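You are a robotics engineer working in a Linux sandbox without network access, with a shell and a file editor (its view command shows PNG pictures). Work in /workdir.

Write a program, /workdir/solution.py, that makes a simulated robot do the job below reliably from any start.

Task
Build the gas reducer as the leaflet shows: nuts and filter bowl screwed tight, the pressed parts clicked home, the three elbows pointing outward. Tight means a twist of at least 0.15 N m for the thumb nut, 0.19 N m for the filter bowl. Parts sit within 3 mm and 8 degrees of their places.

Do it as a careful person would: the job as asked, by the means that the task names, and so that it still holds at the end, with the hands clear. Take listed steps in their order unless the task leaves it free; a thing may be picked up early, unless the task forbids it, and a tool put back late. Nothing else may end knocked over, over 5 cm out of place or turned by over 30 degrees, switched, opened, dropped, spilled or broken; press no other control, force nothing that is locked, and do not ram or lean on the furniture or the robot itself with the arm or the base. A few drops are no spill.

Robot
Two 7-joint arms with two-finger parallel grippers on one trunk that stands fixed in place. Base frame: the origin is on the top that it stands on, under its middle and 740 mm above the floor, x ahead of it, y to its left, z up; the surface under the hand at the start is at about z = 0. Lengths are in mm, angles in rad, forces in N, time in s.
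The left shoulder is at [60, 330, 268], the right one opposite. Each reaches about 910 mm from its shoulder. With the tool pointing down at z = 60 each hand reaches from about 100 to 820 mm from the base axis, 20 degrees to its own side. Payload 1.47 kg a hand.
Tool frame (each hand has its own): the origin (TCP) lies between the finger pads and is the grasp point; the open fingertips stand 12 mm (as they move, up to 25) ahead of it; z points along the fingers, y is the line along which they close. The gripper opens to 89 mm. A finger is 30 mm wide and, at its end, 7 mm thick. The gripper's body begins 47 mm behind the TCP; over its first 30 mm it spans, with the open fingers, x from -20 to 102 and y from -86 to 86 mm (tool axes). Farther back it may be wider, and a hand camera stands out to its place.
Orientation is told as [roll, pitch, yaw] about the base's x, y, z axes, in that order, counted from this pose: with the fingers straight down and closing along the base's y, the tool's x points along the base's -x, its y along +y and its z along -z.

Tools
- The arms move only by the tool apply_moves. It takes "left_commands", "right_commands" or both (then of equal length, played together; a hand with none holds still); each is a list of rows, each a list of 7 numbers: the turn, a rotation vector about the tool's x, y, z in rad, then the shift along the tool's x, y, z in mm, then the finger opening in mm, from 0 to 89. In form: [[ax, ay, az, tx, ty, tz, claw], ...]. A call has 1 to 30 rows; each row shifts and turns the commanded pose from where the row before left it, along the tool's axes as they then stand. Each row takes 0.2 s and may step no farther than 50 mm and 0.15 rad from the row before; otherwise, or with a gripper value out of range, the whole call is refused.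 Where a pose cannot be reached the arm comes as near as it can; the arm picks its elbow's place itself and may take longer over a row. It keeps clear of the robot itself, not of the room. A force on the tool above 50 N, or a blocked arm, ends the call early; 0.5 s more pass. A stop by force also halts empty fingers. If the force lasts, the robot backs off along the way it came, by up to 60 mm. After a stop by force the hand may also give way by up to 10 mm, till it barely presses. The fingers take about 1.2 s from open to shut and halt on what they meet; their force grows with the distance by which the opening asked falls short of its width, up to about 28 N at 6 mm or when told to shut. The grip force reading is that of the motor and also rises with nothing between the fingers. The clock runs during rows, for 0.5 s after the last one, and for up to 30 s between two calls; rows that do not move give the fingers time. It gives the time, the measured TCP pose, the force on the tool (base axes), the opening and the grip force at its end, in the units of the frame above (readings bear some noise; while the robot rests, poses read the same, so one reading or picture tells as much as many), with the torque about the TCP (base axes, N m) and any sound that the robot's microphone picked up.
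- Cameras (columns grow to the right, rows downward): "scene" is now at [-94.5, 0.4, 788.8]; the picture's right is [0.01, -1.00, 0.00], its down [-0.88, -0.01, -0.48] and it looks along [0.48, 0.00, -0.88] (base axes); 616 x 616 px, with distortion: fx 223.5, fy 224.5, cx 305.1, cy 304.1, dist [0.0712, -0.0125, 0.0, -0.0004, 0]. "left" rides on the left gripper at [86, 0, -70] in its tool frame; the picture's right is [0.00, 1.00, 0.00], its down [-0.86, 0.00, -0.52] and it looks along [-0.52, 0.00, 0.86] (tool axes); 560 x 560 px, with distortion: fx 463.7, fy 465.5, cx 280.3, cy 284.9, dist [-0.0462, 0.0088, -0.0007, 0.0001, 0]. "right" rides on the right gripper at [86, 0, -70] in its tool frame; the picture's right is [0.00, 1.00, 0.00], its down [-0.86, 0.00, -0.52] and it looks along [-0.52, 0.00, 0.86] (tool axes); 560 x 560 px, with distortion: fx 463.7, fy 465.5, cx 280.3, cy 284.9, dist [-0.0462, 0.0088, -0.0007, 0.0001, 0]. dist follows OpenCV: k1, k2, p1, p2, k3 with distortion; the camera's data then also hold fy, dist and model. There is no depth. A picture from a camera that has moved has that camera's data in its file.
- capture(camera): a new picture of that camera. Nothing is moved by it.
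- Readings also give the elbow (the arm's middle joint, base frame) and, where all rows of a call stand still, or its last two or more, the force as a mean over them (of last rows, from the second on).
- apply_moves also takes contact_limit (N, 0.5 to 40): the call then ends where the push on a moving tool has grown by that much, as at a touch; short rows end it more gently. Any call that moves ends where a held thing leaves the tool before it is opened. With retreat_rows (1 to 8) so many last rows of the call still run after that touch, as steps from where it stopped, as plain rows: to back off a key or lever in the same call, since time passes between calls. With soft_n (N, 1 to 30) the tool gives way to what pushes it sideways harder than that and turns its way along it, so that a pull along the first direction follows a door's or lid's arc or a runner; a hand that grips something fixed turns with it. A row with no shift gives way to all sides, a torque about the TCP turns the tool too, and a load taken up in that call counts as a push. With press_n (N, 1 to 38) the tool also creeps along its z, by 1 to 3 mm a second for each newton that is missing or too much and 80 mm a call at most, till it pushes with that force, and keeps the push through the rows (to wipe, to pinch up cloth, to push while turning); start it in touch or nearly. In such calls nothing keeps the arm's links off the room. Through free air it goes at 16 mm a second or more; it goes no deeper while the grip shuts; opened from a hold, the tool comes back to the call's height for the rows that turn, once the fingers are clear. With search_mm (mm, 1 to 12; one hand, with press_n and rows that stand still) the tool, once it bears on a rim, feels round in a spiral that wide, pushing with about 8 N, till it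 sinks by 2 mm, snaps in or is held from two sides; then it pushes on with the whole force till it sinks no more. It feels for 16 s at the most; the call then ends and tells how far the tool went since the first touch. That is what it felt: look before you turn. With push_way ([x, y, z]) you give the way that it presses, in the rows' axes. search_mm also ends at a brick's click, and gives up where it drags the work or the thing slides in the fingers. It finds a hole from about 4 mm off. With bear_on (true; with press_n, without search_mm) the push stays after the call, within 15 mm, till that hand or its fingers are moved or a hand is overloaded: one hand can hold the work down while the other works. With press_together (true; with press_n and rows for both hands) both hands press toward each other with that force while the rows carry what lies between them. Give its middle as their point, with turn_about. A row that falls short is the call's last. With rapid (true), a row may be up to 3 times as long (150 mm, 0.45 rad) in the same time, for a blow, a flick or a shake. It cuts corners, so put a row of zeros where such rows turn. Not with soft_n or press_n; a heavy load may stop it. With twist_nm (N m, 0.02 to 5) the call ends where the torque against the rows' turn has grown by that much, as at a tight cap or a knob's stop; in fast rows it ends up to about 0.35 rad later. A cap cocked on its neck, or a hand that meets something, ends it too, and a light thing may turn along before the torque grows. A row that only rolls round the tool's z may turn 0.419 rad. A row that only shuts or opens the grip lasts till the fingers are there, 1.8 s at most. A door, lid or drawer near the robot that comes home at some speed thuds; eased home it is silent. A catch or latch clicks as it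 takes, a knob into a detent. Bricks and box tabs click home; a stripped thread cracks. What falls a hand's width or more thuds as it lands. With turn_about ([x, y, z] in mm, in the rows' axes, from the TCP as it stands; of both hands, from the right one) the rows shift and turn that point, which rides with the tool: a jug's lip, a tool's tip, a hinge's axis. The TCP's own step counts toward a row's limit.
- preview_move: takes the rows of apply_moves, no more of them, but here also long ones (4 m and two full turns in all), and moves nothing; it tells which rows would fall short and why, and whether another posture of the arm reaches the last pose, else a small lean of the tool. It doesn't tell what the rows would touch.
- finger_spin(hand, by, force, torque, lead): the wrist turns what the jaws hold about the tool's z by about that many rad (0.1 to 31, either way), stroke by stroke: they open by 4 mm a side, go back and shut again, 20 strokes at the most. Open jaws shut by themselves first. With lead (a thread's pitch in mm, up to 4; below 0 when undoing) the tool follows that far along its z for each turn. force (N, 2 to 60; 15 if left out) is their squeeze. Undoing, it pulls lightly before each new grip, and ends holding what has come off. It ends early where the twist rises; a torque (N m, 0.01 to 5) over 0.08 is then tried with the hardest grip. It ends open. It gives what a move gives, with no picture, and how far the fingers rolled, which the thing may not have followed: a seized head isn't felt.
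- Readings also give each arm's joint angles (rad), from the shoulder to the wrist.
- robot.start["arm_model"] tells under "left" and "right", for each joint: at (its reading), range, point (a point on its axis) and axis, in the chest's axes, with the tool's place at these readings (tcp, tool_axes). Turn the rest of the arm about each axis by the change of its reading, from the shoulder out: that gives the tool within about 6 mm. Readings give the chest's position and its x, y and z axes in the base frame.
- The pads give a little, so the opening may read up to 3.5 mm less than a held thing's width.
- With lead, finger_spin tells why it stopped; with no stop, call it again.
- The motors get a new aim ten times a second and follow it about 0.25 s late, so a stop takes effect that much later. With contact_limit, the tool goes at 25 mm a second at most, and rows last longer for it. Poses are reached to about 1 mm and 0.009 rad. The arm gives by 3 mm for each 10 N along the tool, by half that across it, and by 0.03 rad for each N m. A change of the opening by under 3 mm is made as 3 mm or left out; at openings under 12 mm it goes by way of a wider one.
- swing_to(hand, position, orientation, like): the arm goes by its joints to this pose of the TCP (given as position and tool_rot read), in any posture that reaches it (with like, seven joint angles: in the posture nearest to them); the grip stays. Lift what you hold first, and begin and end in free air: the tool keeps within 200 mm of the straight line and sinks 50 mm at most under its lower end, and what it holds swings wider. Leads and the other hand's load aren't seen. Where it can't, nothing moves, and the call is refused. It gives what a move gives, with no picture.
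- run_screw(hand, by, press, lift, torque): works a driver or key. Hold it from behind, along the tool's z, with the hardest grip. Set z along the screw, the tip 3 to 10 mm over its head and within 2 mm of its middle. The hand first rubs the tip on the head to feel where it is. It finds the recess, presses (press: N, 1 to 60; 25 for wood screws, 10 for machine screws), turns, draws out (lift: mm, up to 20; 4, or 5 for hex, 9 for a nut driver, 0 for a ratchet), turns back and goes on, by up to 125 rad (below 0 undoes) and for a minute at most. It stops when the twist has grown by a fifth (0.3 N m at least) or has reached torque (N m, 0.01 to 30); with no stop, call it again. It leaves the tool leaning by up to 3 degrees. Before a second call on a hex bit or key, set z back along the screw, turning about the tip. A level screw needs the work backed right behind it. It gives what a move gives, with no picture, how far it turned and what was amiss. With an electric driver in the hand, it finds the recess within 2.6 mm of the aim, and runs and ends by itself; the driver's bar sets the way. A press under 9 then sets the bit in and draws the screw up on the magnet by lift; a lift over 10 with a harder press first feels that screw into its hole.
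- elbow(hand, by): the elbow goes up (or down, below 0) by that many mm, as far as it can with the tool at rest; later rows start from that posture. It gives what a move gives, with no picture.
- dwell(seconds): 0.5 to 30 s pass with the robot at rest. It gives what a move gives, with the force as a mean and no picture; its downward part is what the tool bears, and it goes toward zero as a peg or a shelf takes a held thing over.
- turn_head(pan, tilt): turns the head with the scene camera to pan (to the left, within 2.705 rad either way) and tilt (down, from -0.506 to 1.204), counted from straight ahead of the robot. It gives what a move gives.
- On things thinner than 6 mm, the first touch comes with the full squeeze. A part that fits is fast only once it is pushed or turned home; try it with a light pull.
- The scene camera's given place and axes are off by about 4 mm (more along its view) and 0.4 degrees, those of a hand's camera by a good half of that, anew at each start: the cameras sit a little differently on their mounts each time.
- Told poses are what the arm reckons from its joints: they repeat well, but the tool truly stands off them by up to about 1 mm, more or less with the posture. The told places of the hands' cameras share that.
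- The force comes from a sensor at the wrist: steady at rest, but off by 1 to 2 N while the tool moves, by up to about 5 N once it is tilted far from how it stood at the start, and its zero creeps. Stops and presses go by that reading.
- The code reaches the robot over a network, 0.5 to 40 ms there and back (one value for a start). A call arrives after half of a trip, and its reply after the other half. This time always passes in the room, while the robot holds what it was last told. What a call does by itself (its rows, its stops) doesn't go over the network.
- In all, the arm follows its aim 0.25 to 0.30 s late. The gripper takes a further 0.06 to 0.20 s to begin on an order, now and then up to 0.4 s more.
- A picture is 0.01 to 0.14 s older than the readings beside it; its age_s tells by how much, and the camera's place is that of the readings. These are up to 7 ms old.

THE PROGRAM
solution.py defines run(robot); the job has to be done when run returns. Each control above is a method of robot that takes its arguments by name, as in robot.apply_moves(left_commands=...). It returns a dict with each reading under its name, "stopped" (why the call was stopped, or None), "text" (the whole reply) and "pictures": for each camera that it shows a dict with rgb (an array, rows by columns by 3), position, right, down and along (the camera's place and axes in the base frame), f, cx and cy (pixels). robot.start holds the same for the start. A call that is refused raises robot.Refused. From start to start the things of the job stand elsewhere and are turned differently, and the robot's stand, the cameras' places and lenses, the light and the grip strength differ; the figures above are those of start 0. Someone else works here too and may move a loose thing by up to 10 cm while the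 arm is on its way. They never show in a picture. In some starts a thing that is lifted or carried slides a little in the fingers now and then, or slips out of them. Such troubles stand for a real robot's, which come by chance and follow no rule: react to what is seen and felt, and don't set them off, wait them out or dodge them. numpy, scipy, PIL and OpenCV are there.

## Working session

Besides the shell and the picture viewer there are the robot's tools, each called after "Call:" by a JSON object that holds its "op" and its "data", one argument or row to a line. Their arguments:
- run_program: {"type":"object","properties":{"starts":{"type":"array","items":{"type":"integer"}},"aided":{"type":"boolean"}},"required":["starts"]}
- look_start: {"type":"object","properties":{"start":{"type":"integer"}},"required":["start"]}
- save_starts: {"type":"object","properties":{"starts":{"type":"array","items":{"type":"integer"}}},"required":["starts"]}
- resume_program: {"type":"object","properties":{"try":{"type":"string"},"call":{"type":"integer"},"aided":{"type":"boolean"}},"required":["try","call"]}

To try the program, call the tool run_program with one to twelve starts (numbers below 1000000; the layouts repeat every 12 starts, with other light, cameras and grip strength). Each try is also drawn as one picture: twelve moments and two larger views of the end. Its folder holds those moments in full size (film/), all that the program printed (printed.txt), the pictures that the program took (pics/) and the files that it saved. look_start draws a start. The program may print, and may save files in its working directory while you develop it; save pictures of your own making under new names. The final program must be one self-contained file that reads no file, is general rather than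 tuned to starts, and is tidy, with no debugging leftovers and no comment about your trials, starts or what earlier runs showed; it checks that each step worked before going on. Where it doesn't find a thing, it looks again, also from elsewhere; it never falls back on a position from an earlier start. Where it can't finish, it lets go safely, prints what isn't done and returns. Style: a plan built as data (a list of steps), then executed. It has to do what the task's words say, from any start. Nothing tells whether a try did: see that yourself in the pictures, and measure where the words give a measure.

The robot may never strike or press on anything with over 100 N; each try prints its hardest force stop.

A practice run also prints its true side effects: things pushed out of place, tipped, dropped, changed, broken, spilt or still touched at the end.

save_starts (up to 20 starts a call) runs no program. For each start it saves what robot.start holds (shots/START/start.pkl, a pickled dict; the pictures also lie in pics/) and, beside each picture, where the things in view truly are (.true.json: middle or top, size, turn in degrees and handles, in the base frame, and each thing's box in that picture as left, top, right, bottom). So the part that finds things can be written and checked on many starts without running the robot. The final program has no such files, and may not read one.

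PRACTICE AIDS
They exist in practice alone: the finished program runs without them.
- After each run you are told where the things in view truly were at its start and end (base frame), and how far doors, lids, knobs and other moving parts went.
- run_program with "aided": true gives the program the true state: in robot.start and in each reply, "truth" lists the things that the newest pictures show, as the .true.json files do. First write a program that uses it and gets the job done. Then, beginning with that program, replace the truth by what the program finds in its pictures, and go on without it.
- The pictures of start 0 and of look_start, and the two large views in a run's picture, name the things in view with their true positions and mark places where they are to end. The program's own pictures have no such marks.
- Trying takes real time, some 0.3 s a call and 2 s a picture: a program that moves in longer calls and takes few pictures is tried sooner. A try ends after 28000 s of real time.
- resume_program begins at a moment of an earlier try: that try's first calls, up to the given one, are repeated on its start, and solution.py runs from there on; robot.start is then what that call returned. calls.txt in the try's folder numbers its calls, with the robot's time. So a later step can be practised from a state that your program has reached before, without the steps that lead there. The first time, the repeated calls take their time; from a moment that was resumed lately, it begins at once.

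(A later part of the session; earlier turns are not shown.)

```bash
cd /workdir; awk '/^67[4-9] /||/^68[0-9] /||/^69[0-9] /||/^70[0-9] /{p=1} /^710 /{p=0} p' runs/037_start94/log.txt | cut -c1-420
```

```text
674 tNone preview_move {'right':(24,[0.78,0.26,-2.51,-85.15,-1.86,40.53],89.0)} ->  every row is in reach
675 tNone preview_move {'right':(21,[0.55,0.24,0.78,26.1,-55.34,197.0],89.0)} ->  every row is in reach
## move right yaw -1.42 tilt 1.08 open 53.3 to [274. -50.  36.] yaw -4.7 tries 1 price 20.3 effort 1.3 sprawl 0.07 0.2
676 t1852.2 apply_moves {'right':(26,[0.78,0.26,-2.51,-30.81,-1.86,11.49],53.3)} -> [394.1,-237.6,88.1] [0.004,1.079,-1.419] [0.0,-0.2,0.3] [0.0,0.0,-0.01] 52.8 0.2 q[-0.0,0.3,-0.3,2.4,1.0,1.4,-2.7] 
677 tNone capture {'camera':'right'} -> #134 
## there [-0.82  0.23  0.  ] 0.83 0.86
678 t1853.3 apply_moves {'right':(1,[0.01,0.0,-0.01,-9.39,-1.13,4.42],53.3)} -> [392.8,-238.8,77.9] [0.004,1.078,-1.4] [0.1,-0.1,-0.2] [0.07,0.02,0.01] 52.8 0.0 q[-0.0,0.3,-0.3,2.4,1.0,1.4,-2.8] 
679 t1856.5 apply_moves {'right':(5,[0.0,0.0,0.0,-45.52,0.0,24.33],53.3),'contact_limit':6} -> [392.7,-238.7,25.9] [0.004,1.078,-1.401] [0.2,-0.2,0.0] [0.04,0.02,0.02] 52.8 0.0 q[-0.0,0.5,-0.2,2.4,1.1,1.3,-2.9] 
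680 tNone capture {'camera':'right'} -> #135 
## flip 0.77 0.38
## there [ 0.58 -0.1   0.  ] 0.73 0.87
## between [ 390.72 -220.92    7.14] up [-0.15  0.99  0.  ] off [-0.38 -0.4  -0.22]
681 t1859.2 apply_moves {'right':(3,[0.0,0.0,0.0,0.0,0.0,0.0],31.299999999999997)} -> [392.6,-238.8,26.0] [0.002,1.078,-1.401] [-0.1,-0.5,0.4] [0.05,0.04,0.02] 39.6 21.0 q[-0.0,0.5,-0.2,2.4,1.1,1.3,-2.9] 
## width 0.3
682 t1860.6 apply_moves {'right':(4,[-0.0,0.0,0.0,57.59,0.59,-30.4],31.299999999999997)} -> [393.4,-238.2,90.8] [-0.007,1.086,-1.412] [0.0,-0.2,-0.5] [0.01,0.0,-0.01] 39.6 21.4 q[-0.0,0.3,-0.3,2.4,1.0,1.4,-2.7] 
683 tNone preview_move {'right':(17,[-0.23,-0.02,3.29,50.07,-58.25,183.49],31.299999999999997)} ->  every row is in reach
684 t1867.3 apply_moves {'right':(30,[-0.23,-0.02,3.3,1.26,-55.03,95.66],31.299999999999997)} -> [264.4,-69.1,168.4] [0.003,-0.492,1.579] [-0.1,0.2,-0.5] [-0.02,0.0,-0.01] 39.6 21.7 q[0.1,-0.7,0.6,2.8,1.1,0.9,1.5] 
685 t1868.9 apply_moves {'right':(5,[0.0,0.0,0.0,23.51,0.0,44.13],31.299999999999997)} -> [263.9,-68.9,118.8] [0.0,-0.491,1.578] [0.2,-0.3,-0.5] [0.04,0.05,0.01] 39.6 21.2 q[0.1,-0.6,0.7,2.9,1.2,0.7,1.4] 
686 tNone capture {'camera':'right'} -> #136 
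## hold [ 0.78  0.24 -0.22] [ 0.03 -0.01 -0.04] 0.65
## hold [ 0.74  0.42 -0.37] [ 0.26 -1.4  -3.76] 0.7
## body [343.88 -51.23  -0.27] -0.0053 0.76 1733
687 t1869.8 apply_moves {'right':(1,[0.01,0.0,0.01,1.74,2.12,2.29],31.299999999999997)} -> [262.1,-68.7,115.9] [-0.002,-0.49,1.569] [0.1,-0.1,-0.7] [0.03,0.03,0.0] 39.6 20.4 q[0.1,-0.6,0.7,2.9,1.2,0.7,1.4] 
688 t1871.2 apply_moves {'right':(4,[0.0,0.0,0.0,5.17,0.01,9.71],31.299999999999997)} -> [261.8,-68.5,104.9] [-0.002,-0.49,1.569] [-0.1,-0.2,-0.9] [0.06,0.01,-0.01] 39.6 21.5 q[0.1,-0.5,0.7,2.9,1.3,0.7,1.4] 
689 t1877.7 apply_moves {'right':(30,[-0.0,0.0,0.0,17.52,0.05,31.25],31.299999999999997),'contact_limit':3} -> [261.9,-70.1,73.6] [-0.002,-0.492,1.569] [0.5,0.9,-0.2] [0.1,0.05,0.03] 39.6 21.7 q[0.1,-0.3,0.8,2.9,1.4,0.5,1.2] stopped in row 30 (right hand): the force on the tool changed by as much as was asked; the commanded pose now lies on the row's line, as far along as the tool got
## touch True [ 0.13 -0.62  5.86]
690 t1880.6 apply_moves {'right':(4,[0.0,0.0,0.0,0.0,0.0,0.0],31.299999999999997),'press_n':6,'search_mm':4,'push_way':[0.4723896114604721,0.001762778510406099,0.8813880800170533]} -> [261.4,-70.0,69.5] [-0.017,-0.485,1.567] [-0.1,1.1,-0.2] [-0.11,-0.43,-0.23] 39.6 26.5 q[0.1,-0.3,0.8,2.9,1.5,0.5,1.2] the right tool went since the first touch: [-1.0, -0.6, -2.8] | stops so far: 1, the hardest at 110 N | stopped in ro
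## search [ 0.25 -0.86  1.77] ): the force on the tool passed its limit at 110 N (the readin
691 t1881.2 apply_moves {'right':(4,[0.0,0.0,0.0,0.0,0.0,0.0],31.299999999999997),'press_n':6,'search_mm':4,'push_way':[0.4662083594486727,0.015038749743974983,0.8845471166570582]} -> [261.9,-69.1,68.3] [-0.01,-0.487,1.558] [2.0,7.7,-4.9] [0.43,0.31,0.18] 39.6 27.2 q[0.1,-0.3,0.8,2.9,1.5,0.5,1.2] stops so far: 2, the hardest at 110 N | stopped in row 1 (right hand): the force on the tool passed its limit at 107 N (th
## search [0.64 0.05 0.54] ): the force on the tool passed its limit at 107 N (the readin
692 t1881.8 apply_moves {'right':(4,[0.0,0.0,0.0,-0.73,-0.38,2.02],31.299999999999997)} -> [261.4,-69.1,69.2] [-0.021,-0.485,1.571] [-0.7,0.9,1.6] [-0.31,-0.12,-0.1] 39.6 26.4 q[0.1,-0.3,0.8,2.9,1.5,0.5,1.2] stops so far: 3, the hardest at 111 N | stopped in row 1 (right hand): the force on the tool passed its limit at 111 N (the readings are from after the stop); the commanded pose is now the measured one
693 t1882.3 apply_moves {'right':(4,[0.0,0.0,0.0,-0.61,0.11,-0.7],31.299999999999997)} -> [261.9,-69.0,67.7] [-0.007,-0.487,1.559] [0.9,5.4,-3.9] [0.14,0.23,0.12] 39.6 26.8 q[0.1,-0.3,0.8,2.9,1.5,0.5,1.2] stops so far: 4, the hardest at 111 N | stopped in row 1 (right hand): the force on the tool passed its limit at 99 N (the readings are from after the stop); the commanded pose is now the measured one
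694 t1883.0 apply_moves {'right':(4,[0.0,0.0,0.0,-0.49,-0.18,1.48],31.299999999999997)} -> [261.8,-68.9,67.5] [-0.009,-0.487,1.564] [0.1,0.7,0.6] [0.04,0.02,0.01] 39.6 26.5 q[0.1,-0.3,0.8,2.9,1.5,0.5,1.2] stops so far: 5, the hardest at 111 N | stopped in row 1 (right hand): the force on the tool passed its limit at 98 N (the readings are from after the stop); the commanded pose is now the measured one
695 t1883.5 apply_moves {'right':(4,[0.0,0.0,0.0,-0.41,-0.04,-0.39],31.299999999999997)} -> [262.0,-69.0,67.5] [-0.009,-0.485,1.562] [-0.3,2.3,-0.6] [0.13,0.04,0.04] 39.6 26.7 q[0.1,-0.3,0.8,2.9,1.5,0.5,1.2] stops so far: 6, the hardest at 111 N | stopped in row 1 (right hand): the force on the tool passed its limit at 92 N (the readings are from after the stop); the commanded pose is now the measured one
696 t1884.1 apply_moves {'right':(4,[0.0,0.0,0.0,-0.49,0.05,0.14],31.299999999999997)} -> [261.5,-68.9,69.1] [-0.018,-0.485,1.565] [-1.7,-0.2,2.2] [-0.17,-0.16,-0.08] 39.6 26.8 q[0.1,-0.3,0.8,2.9,1.5,0.5,1.2] stops so far: 7, the hardest at 111 N | stopped in row 1 (right hand): the force on the tool passed its limit at 82 N (the readings are from after the stop); the commanded pose is now the measured one
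697 t1884.7 apply_moves {'right':(4,[0.0,0.0,0.0,-0.52,0.3,-0.99],31.299999999999997)} -> [261.7,-68.9,67.5] [-0.007,-0.485,1.56] [-7.7,-3.3,10.3] [-0.01,-0.37,-0.27] 39.6 25.9 q[0.1,-0.3,0.8,2.9,1.5,0.5,1.2] stops so far: 8, the hardest at 111 N | stopped in row 1 (right hand): the force on the tool passed its limit at 91 N (the readings are from after the stop); the commanded pose is now the measured one
## relaxed [ 0.28  0.22 -0.32] [-7.6 -3.1 11.2]
698 t1885.6 apply_moves {'right':(3,[0.0,0.0,0.0,0.0,0.0,0.0],42.800000000000004)} -> [261.6,-69.2,67.9] [-0.016,-0.48,1.559] [-0.1,-0.9,1.9] [0.03,-0.01,-0.02] 39.6 3.1 q[0.1,-0.3,0.8,2.9,1.5,0.5,1.2] stops so far: 9, the hardest at 111 N | stopped in row 1 (right hand): the force on the tool passed its limit at 74 N (the readings are from after the stop); the commanded pose is now the measured one
699 t1888.3 apply_moves {'right':(9,[0.0,0.0,0.0,-24.01,-0.74,-46.12],62.800000000000004)} -> [262.1,-68.9,119.4] [-0.007,-0.482,1.561] [0.0,-0.1,0.0] [0.04,0.01,-0.01] 62.4 0.0 q[0.2,-0.6,0.7,2.9,1.2,0.7,1.4] stops so far: 9, the hardest at 111 N
700 tNone capture {'camera':'right'} -> #137 
## body [343.99 -51.26  -0.86] -0.0055 0.76 1498
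## measure 1 [ 0.14 -0.    2.04] [-0.08 -0.17] yaw -3.7 0.77 559
701 tNone preview_move {'right':(21,[-0.31,0.32,-1.58,-5.6,-17.06,51.95],62.800000000000004)} ->  every row is in reach
702 t1892.6 apply_moves {'right':(15,[-0.31,0.32,-1.51,-5.6,-17.06,6.95],62.800000000000004)} -> [272.6,-50.7,117.0] [-0.007,-0.003,3.07] [-0.1,-0.3,-0.1] [0.06,0.0,0.0] 62.4 0.2 q[0.1,-0.3,0.9,2.6,0.4,0.8,0.7] stops so far: 9, the hardest at 111 N
703 tNone capture {'camera':'right'} -> #138 
## body [344.2  -51.    -0.09] -0.0057 0.9 1611
704 t1894.5 apply_moves {'right':(3,[0.0,0.0,0.0,0.0,0.0,0.0],25.2)} -> [272.6,-50.7,116.9] [-0.007,-0.003,3.068] [-0.1,-0.1,0.0] [0.02,0.0,0.0] 25.7 0.0 q[0.1,-0.3,0.9,2.6,0.4,0.8,0.7] stops so far: 9, the hardest at 111 N
705 t1895.2 apply_moves {'right':(1,[-0.01,0.0,-0.0,-0.07,0.01,14.15],25.2)} -> [271.7,-51.1,102.8] [0.002,0.003,3.069] [0.0,0.0,-0.3] [0.01,0.02,0.01] 25.7 0.1 q[0.1,-0.3,0.9,2.6,0.3,0.7,0.7] stops so far: 9, the hardest at 111 N
706 t1897.3 apply_moves {'right':(3,[0.0,0.0,0.0,0.0,0.0,30.0],25.2),'contact_limit':5} -> [271.9,-50.9,72.8] [0.002,0.003,3.07] [-0.1,-0.1,0.0] [0.03,0.01,0.0] 25.7 0.0 q[-0.0,-0.2,1.0,2.7,0.2,0.6,0.8] stops so far: 9, the hardest at 111 N
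707 t1899.1 apply_moves {'right':(3,[0.0,0.0,0.0,0.0,0.0,0.0],14.2)} -> [272.0,-50.9,72.8] [0.002,0.005,3.069] [-0.2,-0.1,0.4] [0.04,0.0,0.01] 18.8 18.3 q[-0.0,-0.2,1.0,2.7,0.2,0.6,0.8] stops so far: 9, the hardest at 111 N
708 t1901.5 apply_moves {'right':(9,[0.0,-0.0,-0.07,0.48,-0.34,0.05],14.2)} -> [272.6,-50.6,72.8] [0.0,-0.005,3.14] [-0.2,0.0,0.3] [0.01,-0.01,0.0] 18.8 17.1 q[0.0,-0.2,0.9,2.7,0.2,0.6,0.7] stops so far: 9, the hardest at 111 N
709 t1903.0 apply_moves {'right':(3,[0.0,0.0,0.0,0.0,0.0,0.0],27.8)} -> [272.6,-50.6,72.7] [0.0,-0.005,3.14] [-0.2,0.0,-0.1] [0.01,-0.01,0.0] 28.1 0.1 q[0.0,-0.2,0.9,2.7,0.2,0.6,0.7] stops so far: 9, the hardest at 111 N
```

```bash
cd /workdir; grep -H -i "force on\|force stop\|overload\|blocked" runs/0[23]*/log.txt | grep -v "^.*## " | sed -E 's/^runs\/([0-9]+_start[0-9]+)\/log.txt:/\1 /' | awk '{print $1}' | sort | uniq -c
```

```text
      1 020_start7
      4 021_start1
      1 021_start10
      5 021_start11
      6 021_start3
      3 021_start5
      7 021_start7
      4 021_start8
      5 021_start9
      2 022_start10
      2 022_start11
      2 022_start5
      2 022_start7
      1 022_start8
     22 023_start24
      9 023_start25
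     16 023_start27
     24 023_start29
     27 023_start30
     21 023_start31
      4 023_start32
     21 023_start33
     25 023_start34
     16 023_start35
     28 028_start36
     28 028_start37
     25 028_start39
     28 028_start41
     10 028_start42
     33 028_start43
     27 028_start44
     36 028_start45
     33 028_start46
     26 028_start47
     29 030_start48
     26 030_start50
     24 030_start51
     26 030_start52
     28 030_start54
     26 030_start55
     26 030_start56
     29 030_start57
     30 030_start58
     16 030_start69
     25 031_start0
     23 031_start1
     26 031_start2
     40 031_start3
     28 031_start4
     17 031_start5
     45 031_start6
     30 031_start7
     38 031_start8
     38 031_start9
      2 032_start0
     44 034_start72
     32 034_start73
     30 034_start74
     27 034_start75
     38 034_start76
     35 034_start77
     30 034_start78
     27 034_start79
     34 034_start80
     16 034_start81
     12 035_start75
     31 037_start84
     29 037_start85
     28 037_start86
     26 037_start87
     30 037_start88
     14 037_start89
     29 037_start90
     25 037_start91
     26 037_start92
     28 037_start93
     38 037_start94
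     27 037_start95
```

```bash
cd /workdir; grep -H "passed its limit" runs/0*/log.txt | sed -E 's/^runs\/([0-9]+_start[0-9]+)\/log.txt:/\1 /' | grep -v 037_start94 | cut -c1-420; echo; grep -c "search_mm" runs/03*/log.txt | awk -F: '{s+=$2} END{print s, NR}'
```

```text
009_start0 140 t293.9 apply_moves {'left':(6,[0.0,0.0,0.0,0.0,0.0,0.0],7.6),'press_n':38} -> [417.3,-20.0,66.2] [-0.004,-0.002,-3.14] [0.6,0.5,0.6] [-0.02,0.07,0.02] 9.1 2.1 q[1.4,0.4,-0.6,2.1,0.4,0.7,0.5] stops so far: 1, the hardest at 52 N | stopped in row 5 (left hand): the force on the tool passed its limit at 52 N (the readings are from after the stop); the commanded pose is now the measured one
013_start4 739 t1918.2 apply_moves {'right':(6,[0.0,0.0,0.0,0.0,0.0,0.0],0.0),'press_n':28} -> [367.3,121.7,89.9] [0.007,-0.005,-1.566] [-0.4,0.2,0.1] [-0.02,0.02,0.04] 0.0 22.5 q[0.3,0.6,0.7,1.9,-0.5,0.9,-0.3] heard: snap | stops so far: 1, the hardest at 50 N | stopped in row 3 (right hand): the force on the tool passed its limit at 50 N (the readings are from after the stop); the commanded pose is now the measured
021_start7 97 t187.9 apply_moves {'left':(8,[0.0,0.0,0.0,0.0,0.0,0.0],0.0),'press_n':34,'push_way':[-0.18120030231071182,-0.2383412073548328,0.9541278317495763]} -> [417.6,119.6,80.4] [0.002,0.003,-2.745] [-0.5,-0.1,0.0] [0.02,-0.05,0.0] 0.0 21.1 q[-0.7,0.2,1.2,2.4,-0.3,0.7,1.1] heard: snap | stops so far: 1, the hardest at 50 N | stopped in row 3 (left hand): the force on the tool passed its limit at 50 N (the readi
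023_start35 103 t196.7 apply_moves {'right':(8,[0.0,0.0,0.0,0.0,0.0,0.0],0.0),'press_n':25,'push_way':[0.7742465060281067,0.2651788675408838,0.5746499074332154]} -> [423.9,99.2,61.7] [-0.024,-0.789,1.935] [0.9,-0.1,0.6] [0.01,0.13,0.07] 18.1 28.0 q[0.6,0.5,0.1,2.0,1.2,0.7,0.9] stops so far: 1, the hardest at 50 N | stopped in row 6 (right hand): the force on the tool passed its limit at 50 N (the readings are from af
031_start4 206 t375.2 apply_moves {'left':(3,[0.0,0.0,0.0,0.0,0.0,0.0],3.6999999999999993)} -> [440.2,532.7,36.7] [-0.001,0.003,2.094] [-0.6,-0.3,1.6] [0.03,-0.02,0.02] 3.5 0.1 q[-0.1,0.2,-0.4,2.4,0.2,0.5,-1.7] stops so far: 1, the hardest at 50 N | stopped in row 3 (left hand): the force on the tool passed its limit at 50 N (the readings are from after the stop); the commanded pose is now the measured one
031_start6 548 t1130.8 apply_moves {'right':(4,[0.0,-0.0,0.0,-1.12,-0.25,62.34],0.0),'contact_limit':4} -> [460.9,-185.9,28.1] [-0.005,-0.005,2.749] [0.0,-0.2,0.4] [0.04,-0.01,-0.01] 0.0 0.1 q[-0.4,0.3,0.7,2.4,-0.4,0.5,1.0] stops so far: 1, the hardest at 50 N | stopped in row 4 (right hand): the force on the tool passed its limit at 50 N (the readings are from after the stop); the commanded pose is now the measured 
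035_start75 253 t3199.2 apply_moves {'left':(4,[-0.0,0.01,-0.0,-0.1,-0.19,-64.75],29.5)} -> [342.8,190.1,102.2] [0.005,-0.009,2.36] [0.8,-0.2,0.0] [0.19,0.16,-0.09] 38.0 26.3 q[-0.3,-0.4,0.8,2.7,0.5,0.8,-0.7] stops so far: 1, the hardest at 52 N | stopped in row 4 (left hand): the force on the tool passed its limit at 52 N (the readings are from after the stop); the commanded pose is now the measured one
035_start75 ## filter bowl: the left arm was stopped: stopped in row 4 (left hand): the force on the tool passed its limit at 52 N (the readings are from after the stop); the commanded pose is now the measured one
035_start75 289 t3269.9 apply_moves {'left':(4,[-0.0,0.0,0.0,0.27,-0.19,-64.12],29.5)} -> [345.4,187.3,88.4] [-0.005,-0.004,-2.098] [2.1,-1.0,-0.8] [0.12,0.09,-0.07] 37.2 27.9 q[-0.8,-0.7,1.3,2.7,0.9,1.0,0.8] stops so far: 2, the hardest at 60 N | stopped in row 3 (left hand): the force on the tool passed its limit at 60 N (the readings are from after the stop); the commanded pose is now the measured one
035_start75 ## filter bowl: the left arm was stopped: stopped in row 3 (left hand): the force on the tool passed its limit at 60 N (the readings are from after the stop); the commanded pose is now the measured one
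035_start75 290 t3271.2 apply_moves {'left':(6,[0.0,0.0,0.0,-0.2,-0.25,-50.0],29.5)} -> [344.5,186.1,100.9] [-0.009,-0.007,-2.107] [2.4,-1.4,-0.3] [0.09,0.27,-0.03] 37.6 28.3 q[-0.7,-0.8,1.2,2.7,0.9,1.0,0.8] stops so far: 3, the hardest at 68 N | stopped in row 4 (left hand): the force on the tool passed its limit at 68 N (the readings are from after the stop); the commanded pose is now the measured one
035_start75 293 t3273.0 apply_moves {'left':(17,[-0.0,0.01,1.59,16.48,301.33,-15.08],29.5)} -> [347.1,180.1,105.3] [-0.107,-0.018,-2.292] [4.0,-5.5,7.3] [0.08,0.04,-0.15] 29.6 1.8 q[-0.8,-0.7,1.3,2.6,0.7,1.1,0.7] stops so far: 4, the hardest at 68 N | stopped in row 5 (left hand): the force on the tool passed its limit at 62 N (the readings are from after the stop); the commanded pose is now the measured one
035_start75 ## filter bowl: the left arm was stopped: stopped in row 5 (left hand): the force on the tool passed its limit at 62 N (the readings are from after the stop); the commanded pose is now the measured one
035_start75 351 t3390.2 apply_moves {'right':(4,[0.0,-0.01,0.0,0.05,-0.43,-65.54],29.5)} -> [344.4,185.5,91.2] [0.003,-0.005,-2.349] [1.2,-2.0,0.8] [-0.19,0.32,-0.06] 38.0 24.3 q[0.5,0.7,0.7,1.7,-0.5,1.0,0.6] stops so far: 5, the hardest at 68 N | stopped in row 3 (right hand): the force on the tool passed its limit at 50 N (the readings are from after the stop); the commanded pose is now the measured one
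035_start75 ## filter bowl: the right arm was stopped: stopped in row 3 (right hand): the force on the tool passed its limit at 50 N (the readings are from after the stop); the commanded pose is now the measured one

324 49
```

```bash
cd /workdir; cat dev/src/60_job.py
```

```text
# ---------------------------------------------------------------- handling parts

TILTS = (0.0, 0.3, -0.3, 0.45, -0.45, 0.6, -0.6, 0.8, 0.95, 1.08)
SLACKS = (9.0, 5.5, 3.2)  # by how much the fingers open to let go, as the room allows
HIGHEST_RELEASE = 5.0  # over the table, where a tilted hand can't get lower with a part that it has turned over


@dataclass
class Grasp:
    tool: Pose
    pinch: Pinch
    tilt: float
    aside: float
    cramped: bool  # close to the robot, a tilted hand holds back a little and comes and goes aslant
    opening: float = 0.0

    def above(self, by):
        return self.tool.raised(by).shifted(-1.3 * by * self.cramped * self.tool.axis * (1, 1, 0))

    @property
    def headroom(self):
        return max(45.0, TRAVEL_HEIGHT + 3 - lowest(placed(hand_balls(round(self.opening)), self.tool)))

    @property
    def lifted(self):
        return self.above(TRAVEL_HEIGHT + 3)


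def grasp_at(pose, pinch, yaw, tilt, aside, cramped=False):
    """The grasp whose pads reach down past the pinch's middle with their end or, if tilted, with a corner."""
    middle = pose(pinch.middle)
    depth = min(pinch.depth * (1 if abs(pose.axis[2]) > 0.9 else 1.2), middle[2] - 1.6)
    from_side = min(15.0, depth * (0.85 if cramped else 0.5) / max(abs(np.sin(tilt)), 1e-6))
    from_end = (depth - from_side * abs(np.sin(tilt))) / np.cos(tilt)
    R = attitude(yaw, tilt)
    on_pad = vec((from_side - 15) * np.sign(tilt) + aside, 0, tip_reach(pinch.width) - from_end)
    return Grasp(Pose(middle - R @ on_pad, R), pinch, tilt, aside, cramped)


def grasps(pinches, pose, tilts, cramped=False):
    for pinch in pinches:
        if pinch.way is None and abs(pose.axis[2]) > 0.95:
            ways = yaws(24)
        else:
            way = unit(pose.R @ pinch.way if pinch.way else np.cross(pose.axis, EZ))
            ways = yaws(2) + heading(way) - np.pi / 2 if abs(way[2]) < 0.45 else ()
        for yaw, tilt, aside in itertools.product(ways, tilts, {pinch.aside, -pinch.aside}):
            if not (tilt and aside):
                yield grasp_at(pose, pinch, yaw, tilt, aside, cramped and abs(tilt) < 0.7)


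def squared(held, pinch):
    """The part's pose in the hand once the pads have closed on it."""
    way = held.R @ pinch.way if pinch.way else EY - held.axis * held.axis[1]
    middle = held(pinch.middle)
    return held.turned(rotvec(swing(way, EY * np.sign(way[1]))), middle).shifted(-EY * middle[1])


def seen_in_hand(kind, pose, view):
    """A held part's pose, corrected a little, or a lot where the picture shows that it has slid or rolled."""
    middle, pivot = pose(kind.shape.middle), view.tool.R[:, 1]
    sight = unit(middle - view.pose.p)
    own = unit(pose.axis - pivot * (pose.axis @ pivot)) if kind.folds else view.tool.axis
    axes = np.c_[np.cross(pivot, own), pivot, own]
    firm = fit(kind.shape, pose, [view], (1, 1, 1, 0.004, 0.015, 0.008 * bool(kind.folds)), (5, 3, 2), axes=axes)
    guesses = [pose]
    if firm.score < 0.6:
        turns = [0 * own, 0.2 * pivot, -0.2 * pivot] + [own * angle for angle in (-0.2, -0.1, 0.1, 0.2) if kind.folds]
        guesses = [pose.turned(by, middle).raised(-drop) for by in turns for drop in (0, 3, 7)]
    slid = best_fit(fit(kind.shape, guess, [view], (2, 1, 2, 0.02, 0.07, 0.07 * bool(kind.folds)), (10, 6, 4, 3, 2),
                        axes=axes) for guess in guesses)
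    change = rotvec(slid.pose.R @ firm.pose.R.T)
    moved = norm(np.cross(slid.pose(kind.shape.middle) - firm.pose(kind.shape.middle), sight))
    moved += norm(change) * kind.shape.radius
    for f in firm, slid: dbg('hold', (f.pose(kind.shape.middle) - middle) @ view.tool.R, rotvec(f.pose.R @ pose.R.T) @ axes * 57.3, round(f.score, 2))
    if moved > 1 and slid.score > firm.score + max(0.1, 0.7 * norm(change)):
        dbg('slid')
        return slid.pose
    return firm.pose.shifted(sight * (sight @ (middle - firm.pose(kind.shape.middle))))


def room_to_open(tool, width, slack, things):
    """The gap round a hand that lets go here; the palm is to keep farther off than the fingers."""
    balls = placed(np.r_[hand_balls(round(width)), hand_balls(round(width + slack))], tool)
    fingers, palm = balls[balls[:, 3] < 8], balls[balls[:, 3] > 8]
    return min(clearance(fingers, things, 5), lowest(fingers) + 1, clearance(palm, things, 10) - 5, lowest(palm) - 5)


def shortfall(tool, width):
    """By how much a hand has to stay above this pose to keep off the table."""
    balls = placed(hand_balls(round(width)), tool)
    return max(0.0, 0.5 - lowest(balls), 8 - lowest(balls[balls[:, 3] > 8]))


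def eased(shape, goal, tool, width):
    """The change to both poses that keeps the hand off the table, and its price: the part may lean a little, to
    settle when it is let go, and stay higher by what is still lacking."""
    upward = unit(np.cross(tool.axis, -EZ))
    for lean in (0, 0.15, 0.3):
        change = shape.resting(turn(upward * lean) @ goal.R, goal(shape.middle)) @ goal.inv if lean else Pose()
        lift = shortfall(change @ tool, width)
        if lift < 1.5:
            break
    return change.raised(lift), 5 * lean + lift if lift < HIGHEST_RELEASE else np.inf


@dataclass
class Move:
    arm: Arm
    grasp: Grasp
    goal: Pose  # of the part
    rise: float  # from how far above the goal it comes straight down
    price: float
    effort: float
    path: list = None


@dataclass
class Sweep:
    """Tool poses that an empty hand is to go through, coming down on the first."""
    tools: list
    opening: float
    price: float = 0.0
    bearing: bool = False  # whether it presses down as it goes


@lru_cache(maxsize=None)
def fingertips():
    """Sweeps along x that begin with a fingertip at the origin and nothing lower, and the hand's balls for each."""
    sweeps = []
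    for yaw, tilt, lean, opening, side, x in itertools.product(yaws(12), (0, 0.5, -0.5, 0.9), (0, 0.2, -0.2, 0.5, -0.5),
                                                               (0, 40, 80), (-1, 1), (0, -11.8, 11.8)):
        R = attitude(yaw, tilt) @ turn(EX * lean)
        tool = Pose(-R @ vec(x, side * (opening / 2 + 3.3), tip_reach(opening) - 3.2), R)
        if lowest(placed(hand_balls(opening), tool)) > -4:
            aslant = 4 * abs(tilt) + 6 * abs(lean) + 2 * abs(np.sin(2 * yaw))
            off_front = (abs(x * np.sin(yaw)) + x * np.cos(yaw)) / 8 - 2 * side * np.sin(yaw)
            sweeps.append(Sweep([tool], opening, aslant + off_front))
    sweeps.sort(key=lambda sweep: sweep.price)
    return sweeps, np.array([placed(hand_balls(sweep.opening), *sweep.tools) for sweep in sweeps])


def roomy(hands, picks, frame, tree, gap):
    """Those picked rows of balls that, set in the frame, keep the gap from the tree's points."""
    for radius in np.unique(hands[0, :, 3]):
        centres = frame(hands[picks][:, hands[0, :, 3] == radius, :3])
        picks = picks[np.isinf(tree.query(centres, distance_upper_bound=radius + gap)[0]).all(1)]
    return picks


class Hands(Bench):
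    """Picking parts up, carrying them and putting them down."""

    def options(self, part, goals, rise, tilts, things):
        """Moves of the part to one of the (price, pose) goals with room and reach at both ends, the handiest first."""
        kind, ends, options = part.kind, {}, []
        cramped = clearance(placed(kind.shape.balls, part.pose), self.trunk, 40) < 40
        pinches = kind.pinches + kind.makeshifts * (kind in self.upset)
        for grasp in grasps(pinches, part.pose, tilts, cramped):
            width = grasp.pinch.width
            for grasp.opening in (width + 14, width + 8):
                balls = placed(hand_balls(round(grasp.opening)), *map(grasp.above, (0, 12, 30, 60)))
                room = clearance(balls, things, 7)
                if room > 4:
                    break
            if room < 1.5 or lowest(balls[balls[:, 3] > 8]) < 6 or clearance(balls, [part.thing], 1) < 0.5:
                continue
            in_part = squared(grasp.tool.inv @ part.pose, grasp.pinch).inv
            first_price = 4 / room + (grasp.opening < width + 10) * 0.5
            first_price += pinches.index(grasp.pinch) + 5 * (grasp.pinch not in kind.pinches)
            starts = [(arm, self.effort(arm, grasp.tool), self.staleness(arm, grasp.tool) + 0.6 * (arm not in self.busy))
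                      for arm in self.arms]
            for price, goal in goals:
                tool = goal @ in_part
                lean = angle_between(tool.axis, -EZ)
                if lean > 1.0:
                    continue
                key = (*tool.p.round(), *tool.R[:, 1:].ravel().round(2), width)
                if key not in ends:
                    change, extra = eased(kind.shape, goal, tool, width)
                    room = room_to_open(change @ tool, width, SLACKS[-1], things) if extra < np.inf else 0
                    ends[key] = change, extra, room, [self.effort(arm, tool) for arm in self.arms]
                change, extra, room, efforts = ends[key]
                if room > 0.3:
                    price += 8 / (room + 0.5) + 4 * (grasp.tilt ** 2 + 1.5 * lean ** 2) + 1.5 * (lean > 0.1) + extra
                    price += first_price + norm(rotvec(tool.R @ grasp.tool.R.T)) / 5
                    goal, tool = change @ goal, change @ tool
                    options += [(Move(arm, grasp, goal, rise, price + bother + a + b, a + b), tool, key)
                                for (arm, a, bother), b in zip(starts, efforts)]
        known = {}
        for move, tool, key in sorted(options, key=lambda option: option[0].price):
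            grasp, chain = move.grasp, move.arm.chain
            for name, poses in ((id(grasp), (grasp.tool, grasp.lifted)), (key, (tool, tool.raised(rise)))):
                if (chain, name) not in known:
                    known[chain, name] = all(chain.reaches(pose, things) for pose in poses)
                if not known[chain, name]:
                    break
            else:
                yield move, tool

    def choose(self, part, goals, rise, tilts=TILTS, easy=False):
        """The handiest move whose whole path is open; with easy, only one that strains no arm."""
        things, failed = self.things(without=part), []
        for move, tool in self.options(part, goals, rise, tilts, things):
            arm, grasp = move.arm, move.grasp
            if len(failed) > 30:
                break
            alike = sum(other is arm and norm(rotvec(R.T @ grasp.tool.R)) < 0.28 for other, R in failed)
            if alike >= 3 or easy and move.effort > 5:
                continue
            failed.append((arm, grasp.tool.R))
            loaded = np.r_[hand_balls(round(grasp.pinch.width)), placed(part.kind.shape.balls, tool.inv @ move.goal)]
            there = next(arm.routes(grasp.above(grasp.headroom), self.things(), (grasp.tool, grasp.lifted)), None)
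            back = there and next(arm.routes(tool.raised(rise), things, [tool], (grasp.lifted, there[2]), loaded), None)
            if back and not (easy and max(Chain.sprawl(there[2]), Chain.sprawl(back[2])) > 0.8):
                self.use(arm)
                if arm.permits(there[0], [grasp.tool]) and arm.permits(there[0], [grasp.lifted], *back[:2]):
                    move.path = there[0]
                    dbg('move', arm.side, 'yaw', round(grasp.tool.yaw, 2), 'tilt', grasp.tilt, 'open', grasp.opening, 'to', move.goal.p.round(), 'yaw', round(tool.yaw, 2), 'tries', len(failed), 'price', round(move.price, 1), 'effort', round(move.effort, 1), 'sprawl', round(Chain.sprawl(there[2]), 2), round(Chain.sprawl(back[2]), 2))
                    return move
        dbg('no move', len(failed))
        return None

    def still_there(self, part, pose, view, reaches):
        """The part's pose as this picture has it, provided that nobody has moved it."""
        seen = refit(part.kind, pose, [view], reaches, self.things(without=part))
        worth, shown = self.scan(view).worth(part.kind.shape, seen.pose)
        dbg('there', seen.pose.p - pose.p, round(seen.score, 2), round(worth / max(shown, 1), 2))
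        on_body = pose(part.kind.shape.corners)[:, 2].min() > 25
        if seen.score < (0.3 if worth > 0.25 * shown or on_body else 0.55) or norm(seen.pose.p - pose.p) > 5:
            raise Trouble(f"the {part.kind.name} is no longer where it was")
        return seen.pose

    def pick(self, part, move):
        """Takes the part and lifts it. If it turns out to lie the other way up, it is left, and False returned."""
        arm, grasp, kind, others = move.arm, move.grasp, part.kind, self.things(without=part)
        self.tried.append((arm, grasp.tool))
        arm.claw = grasp.opening
        arm.travel(move.path, rest=3)
        above = arm.look()
        rocking = 0.003 if abs(part.pose.axis[2]) > 0.999 else 0.08
        pose = self.still_there(part, part.pose, above, (12, 8, 5, 3, 2))
        pose = refit(kind, pose, [above, part.view], (5, 3, 2), others, rocking).pose
        pose = refit(kind, pose, [above], (3, 2), others).pose
        alike = [other.tool for other in grasps([grasp.pinch], pose, [grasp.tilt], grasp.cramped)
                 if other.aside == grasp.aside]
        tool = grasp.tool = min(alike, key=lambda other: norm(other.R - grasp.tool.R), default=grasp.tool)
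        arm.line(grasp.above(grasp.headroom - 10))
        if arm.line(tool, rest=3, contact_limit=6)["stopped"] and arm.pose.p[2] > tool.p[2] + 1.5:
            raise Trouble(f"the fingers met something over the {kind.name}")
        between = arm.look()
        freedom = vec(3, 3, 0.5 + 10 * rocking, rocking, rocking, 0.05 if kind.folds or rocking > 0.01 else 0)
        if (kind.lies or kind in self.upset) and not kind.reversible:
            over = other_way_up(kind, pose, [part.view, above, between], freedom + (0, 0, 0.5, 0, 0, 0), others)
            if over:
                part.pose = over
                arm.line(grasp.above(grasp.headroom), rest=2)
                return False
        self.still_there(part, pose, between, (8, 5, 3, 2))
        pose = fit(kind.shape, pose, [above, between], freedom, (5, 3, 2, 2), others).pose
        dbg('between', pose(kind.shape.middle), 'up', pose.R[2], 'off', arm.pose.p - tool.p)
        held = squared(arm.pose.inv @ pose, grasp.pinch)
        arm.grip(grasp.pinch.width - grasp.pinch.squeeze)
        dbg('width', round(arm.width - grasp.pinch.width, 1))
        if not -3.2 < arm.width - grasp.pinch.width < 4.8:
            arm.grip(grasp.opening)
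            raise Trouble(f"the fingers did not close on the {kind.name} as they should")
        if pose.p[2] > 25 and arm.line(arm.aim.raised(15), contact_limit=35)["stopped"]:
            arm.grip(grasp.opening)
            raise Trouble(f"the {kind.name} does not come free of the body")
        self.loose.remove(part)
        arm.load = Part(kind, held)
        self.carry(arm, straight(arm.aim, grasp.lifted, step=20), rest=0)
        return True

    def carry(self, arm, path, rest=3):
        name, width = arm.load.kind.name, arm.width
        try:
            arm.travel(path, rest)
        except Trouble:
            if arm.load:
                raise
        if not arm.load or arm.width < width - 4:
            arm.load = None
            raise Trouble(f"the {name} slipped out of the fingers")

    def bring(self, arm, goal, rise):
        """Carries the held part to rise above the goal and sees how it sits in the fingers there."""
        tool = goal @ arm.load.pose.inv
        path = arm.route(tool.raised(rise), self.things(), [tool])
        if not path:
            self.park(arm)
            self.use(arm)
            path = arm.load and arm.route(tool.raised(rise), self.things(), [tool])
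        if not path:
            raise Trouble("the part could not be brought to its place")
        self.carry(arm, path)
        view = arm.look()
        arm.load.pose = arm.pose.inv @ seen_in_hand(arm.load.kind, arm.pose @ arm.load.pose, view)
        return view

    def let_go(self, arm):
        """Opens the fingers and lifts them off; returns where the part was left."""
        part, things = Part(arm.load.kind, arm.pose @ arm.load.pose), self.things()
        slack = next((s for s in SLACKS if room_to_open(arm.pose, arm.width, s, things) > 2), SLACKS[-1])
        arm.grip(arm.width + slack)
        arm.load = None
        rows = arm.rows([arm.aim.raised(up) for up in (5, 12, 24, 38, 52)]) + arm.still(1)
        arm.claw = min(89.0, arm.claw + 20)
        arm.send(rows + arm.still(3))
        return part

    def free_spots(self, part):
        """Places on the table with room round them, the roomiest in both arms' reach first."""
        things, spots = self.things(without=part), []
        for x, y in itertools.product(range(165, 481, 35), range(-450, 451, 35)):
            spot = vec(x, y + self.body.p[1], 0)
            room = clearance(np.array([(*spot[:2], 8, 0)]), things, 130)
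            reach = [norm(spot - arm.chain.foot) for arm in self.arms]
            if room > part.kind.shape.radius + 22 and cv2.pointPolygonTest(self.outline, tuple(spot[:2]), True) > 90:
                spots.append((min(abs(r - 450) for r in reach) / 3 + max(0, max(reach) - 680) / 3 - room, spot))
        chosen = []
        for _, spot in sorted(spots, key=first):
            if all(norm(spot - other) > 90 for other in chosen):
                chosen.append(spot)
        return chosen[:6]

    def set_down(self, arm, goal):
        self.bring(arm, goal, TRAVEL_HEIGHT + 3)
        tool = goal @ arm.load.pose.inv
        arm.line(Pose((*tool.p[:2], arm.aim.p[2]), tool.R))
        if arm.line(tool.raised(4), contact_limit=5)["stopped"]:
            raise Trouble("something is in the way on the table")
        arm.feel(tool.raised(-5))
        if arm.load:
            part = self.let_go(arm)
            self.loose.append(Part(part.kind, part.pose, {part.kind: 1.0}))

    def put_aside(self, arm):
        """Lays what the hand holds on the table, the way up that comes easiest."""
        load, things, options = arm.load, self.things(), []
        for rank, spot in enumerate(self.free_spots(load)):
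            for rest, spin, yaw in itertools.product(load.kind.rests, yaws(load.kind.folds or 24), yaws(8)):
                goal = load.kind.shape.resting(turn(EZ * yaw) @ rest @ turn(EZ * spin), spot)
                tool = goal @ load.pose.inv
                lean = angle_between(tool.axis, -EZ)
                if lean < 1.2 and abs(tool.R[2, 1]) < 0.3 and (not spin or abs(rest[2, 2]) < 0.99):
                    change, extra = eased(load.kind.shape, goal, tool, arm.width)
                    price = self.effort(arm, tool) + lean + rank / 2 + 2 * (not load.kind.usual(rest))
                    options.append((price + min(extra, 20) / 3 + 3 * abs(tool.R[2, 1]), change @ goal, change @ tool))
        for _, goal, tool in sorted(options, key=first)[:60]:
            if (room_to_open(tool, arm.width, SLACKS[-1], things) > 0 and arm.chain.reaches(tool, things)
                    and arm.route(tool.raised(TRAVEL_HEIGHT + 3), things, [tool], tries=2)):
                return self.set_down(arm, goal)
        raise Trouble(f"there is no place to put the {load.kind.name} down")

    def layings(self, part, rests, aims):
        """Priced poses on free spots with the part on one of these rests, from which it can go on to aims(pose)."""
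        kind, things, goals = part.kind, self.things(without=part), []
        for (rank, spot), rest in itertools.product(enumerate(self.free_spots(part)), rests):
            plain = abs(rest[2, 2]) > 0.95 and not kind.folds
            for yaw in yaws(1 if plain else 8):
                goal = kind.shape.resting(turn(EZ * yaw) @ rest, spot)
                onward = aims and next(self.options(Part(kind, goal), *aims(goal), things), None)
                if (onward or not aims) and norm(spot - part.middle) + 60 * norm(goal.axis - part.pose.axis) > 50:
                    price = rank / 3 + (onward[0].price + onward[0].effort if onward else 0)
                    goals.append([(price, goal.turned(EZ * spin, spot)) for spin in yaws(12 if plain else 1)])
        return sum(sorted(goals, key=lambda alike: alike[0][0])[:16 if aims else 48], [])

    def detour(self, part, aims):
        """A move after which the part can go to its aims(pose); else one that raises it, or lets it be raised."""
        kind, now = part.kind, part.kind.rest_like(part.pose.R)
        better = [rest for rest in kind.rests
                  if rest[2, 2] > now[2, 2] + 0.2 and (kind.usual(rest) or abs(rest[2, 2]) < 0.1)][:3]

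        def raised(pose):
            turns = [turn(EZ * yaw) @ rest for rest in better for yaw in yaws(8)]
            return [(0, kind.shape.resting(R, pose.p)) for R in turns], TRAVEL_HEIGHT + 3, TILTS

        for rests, onward in (([now] + better, aims), (better, None), ([now], raised)):
            goals = self.layings(part, rests, onward)
            move = goals and self.choose(part, goals, TRAVEL_HEIGHT + 3)
            if move:
                return move
        return None

    def stand_over(self, sweeps, without, frame=Pose()):
        """Brings a hand over the start of the handiest of the sweeps; returns that arm and that sweep."""
        things, options = self.things(without), []
        for sweep in sweeps:
            tools = [frame @ tool for tool in sweep.tools]
            balls = hand_balls(round(sweep.opening))
            hover = tools[0].raised(max(45.0, TRAVEL_HEIGHT + 3 - lowest(placed(balls, tools[0]))))
            swept = placed(balls, *tools, tools[0].raised(8), tools[0].raised(20), hover)
            room = min(clearance(swept, things, 6), lowest(swept))
            for arm in self.arms if room > 0.8 else ():
                price = sweep.price + self.effort(arm, tools[0]) + self.effort(arm, tools[-1]) + self.staleness(arm, hover)
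                price += 4 / room + (arm not in self.busy) + abs(wrap(hover.yaw - arm.pose.yaw)) / 3
                options.append((price, arm, sweep, hover, tools))
        in_reach = (option for option in sorted(options, key=first) if option[1].chain.reaches(option[4][0], things))
        for _, arm, sweep, hover, tools in itertools.islice(in_reach, 24):
            if self.go(arm, hover, tools):
                return arm, sweep
        raise Trouble(f"the {without.kind.name} cannot be reached from above")

    def nudges(self, part):
        """Sweeps of a fingertip that move a part into the open, from behind it or bearing on its top."""
        skin, foot = part.pose(part.kind.shape.tree.data), part.pose(part.kind.shape.weight_centre) * (1, 1, 0)
        low, top, lengths = skin[:, 2].min(), skin[:, 2].max(), np.arange(0, 49, 4)
        points = np.vstack([pose(shape.tree.data) for shape, pose in self.things(without=part)])
        walls = cKDTree(points[(points[:, 2] > low + 4) & (points[:, 2] < top + 50), :2])
        around, itself, (sweeps, hands) = cKDTree(points), cKDTree(skin), fingertips()
        core, ways = 0.7 * (skin[::7] - foot)[:, None, :2], []
        for angle in yaws(24):
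            track = (foot + np.outer(lengths, toward(angle)))[:, :2]
            blocked = np.maximum.accumulate((walls.query(track + core)[0] < 1).mean(0))
            ways.append((walls.query(track[blocked <= blocked[0]])[0].clip(0, 60), angle))
        for gaps, angle in sorted(ways, key=lambda way: way[0].sum())[-8:]:
            frame = flat_pose(*foot, angle)
            local = frame.inv(skin)
            starts = [(12, local[local[:, 2] > top - 1].mean(0) + 4 * EZ, True)]
            starts += [(abs(off) / 2 + (z - low) / 4, vec(local[local[:, 2] > z - 3, 0].min() - 6, off, z), False)
                       for off in (0, -4, 4) for z in (low + 6, top - 1)]
            for price, start, bearing in starts:
                frames = [frame @ Pose(start + EX * length) for length in lengths]
                picks = roomy(hands, np.arange(len(hands)), frames[0].raised(2 * bearing), itself, 1.5)
                for count, gap in enumerate(gaps, 1):
                    picks = roomy(hands, picks, frames[count - 1], around, 0.8)[:80]
                    for sweep in (sweeps[i] for i in picks[:20] if count in (4, 6, 9, 13)):
                        crosswise = 5 * bearing * abs(sweep.tools[0].R[0, 1])
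                        yield Sweep([there @ sweep.tools[0] for there in frames[:count]], sweep.opening,
                                    price + sweep.price + crosswise - count - 4 * np.sqrt([gap, gaps[-1]]).sum(), bearing)

    def nudge_clear(self, part):
        """Moves a part away from what it lies against."""
        arm, sweep = self.stand_over(self.nudges(part), part)
        seen = self.still_there(part, part.pose, arm.look(), (12, 8, 5, 3, 2))
        start = sweep.tools[0].shifted(seen(part.kind.shape.middle) - part.middle)
        shift = sweep.tools[-1].p - sweep.tools[0].p
        dbg('nudge', arm.side, sweep.opening, sweep.bearing, start.p, round(start.yaw, 2), start.axis, shift)
        arm.grip(sweep.opening)
        stopped = arm.line(start.raised(5 * sweep.bearing), step=2.5, rest=2, contact_limit=4)["stopped"]
        if not sweep.bearing and not stopped:
            arm.line(start.shifted(shift), step=2, rest=2, contact_limit=6)
            arm.line(arm.aim.shifted(unit(shift) * -3))
        elif sweep.bearing and arm.feel(start.raised(-4)):
            rows = arm.rows(straight(arm.aim, arm.aim.shifted(shift), 2))
            arm.send(arm.still(4) + rows + arm.still(2), press_n=4, push_way=(-arm.pose.R[2]).tolist())
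            arm.relax()
        part.pose = part.pose.shifted((arm.pose.p - start.p) * (1, 1, 0))
        arm.rise(TRAVEL_HEIGHT, rest=2)
```

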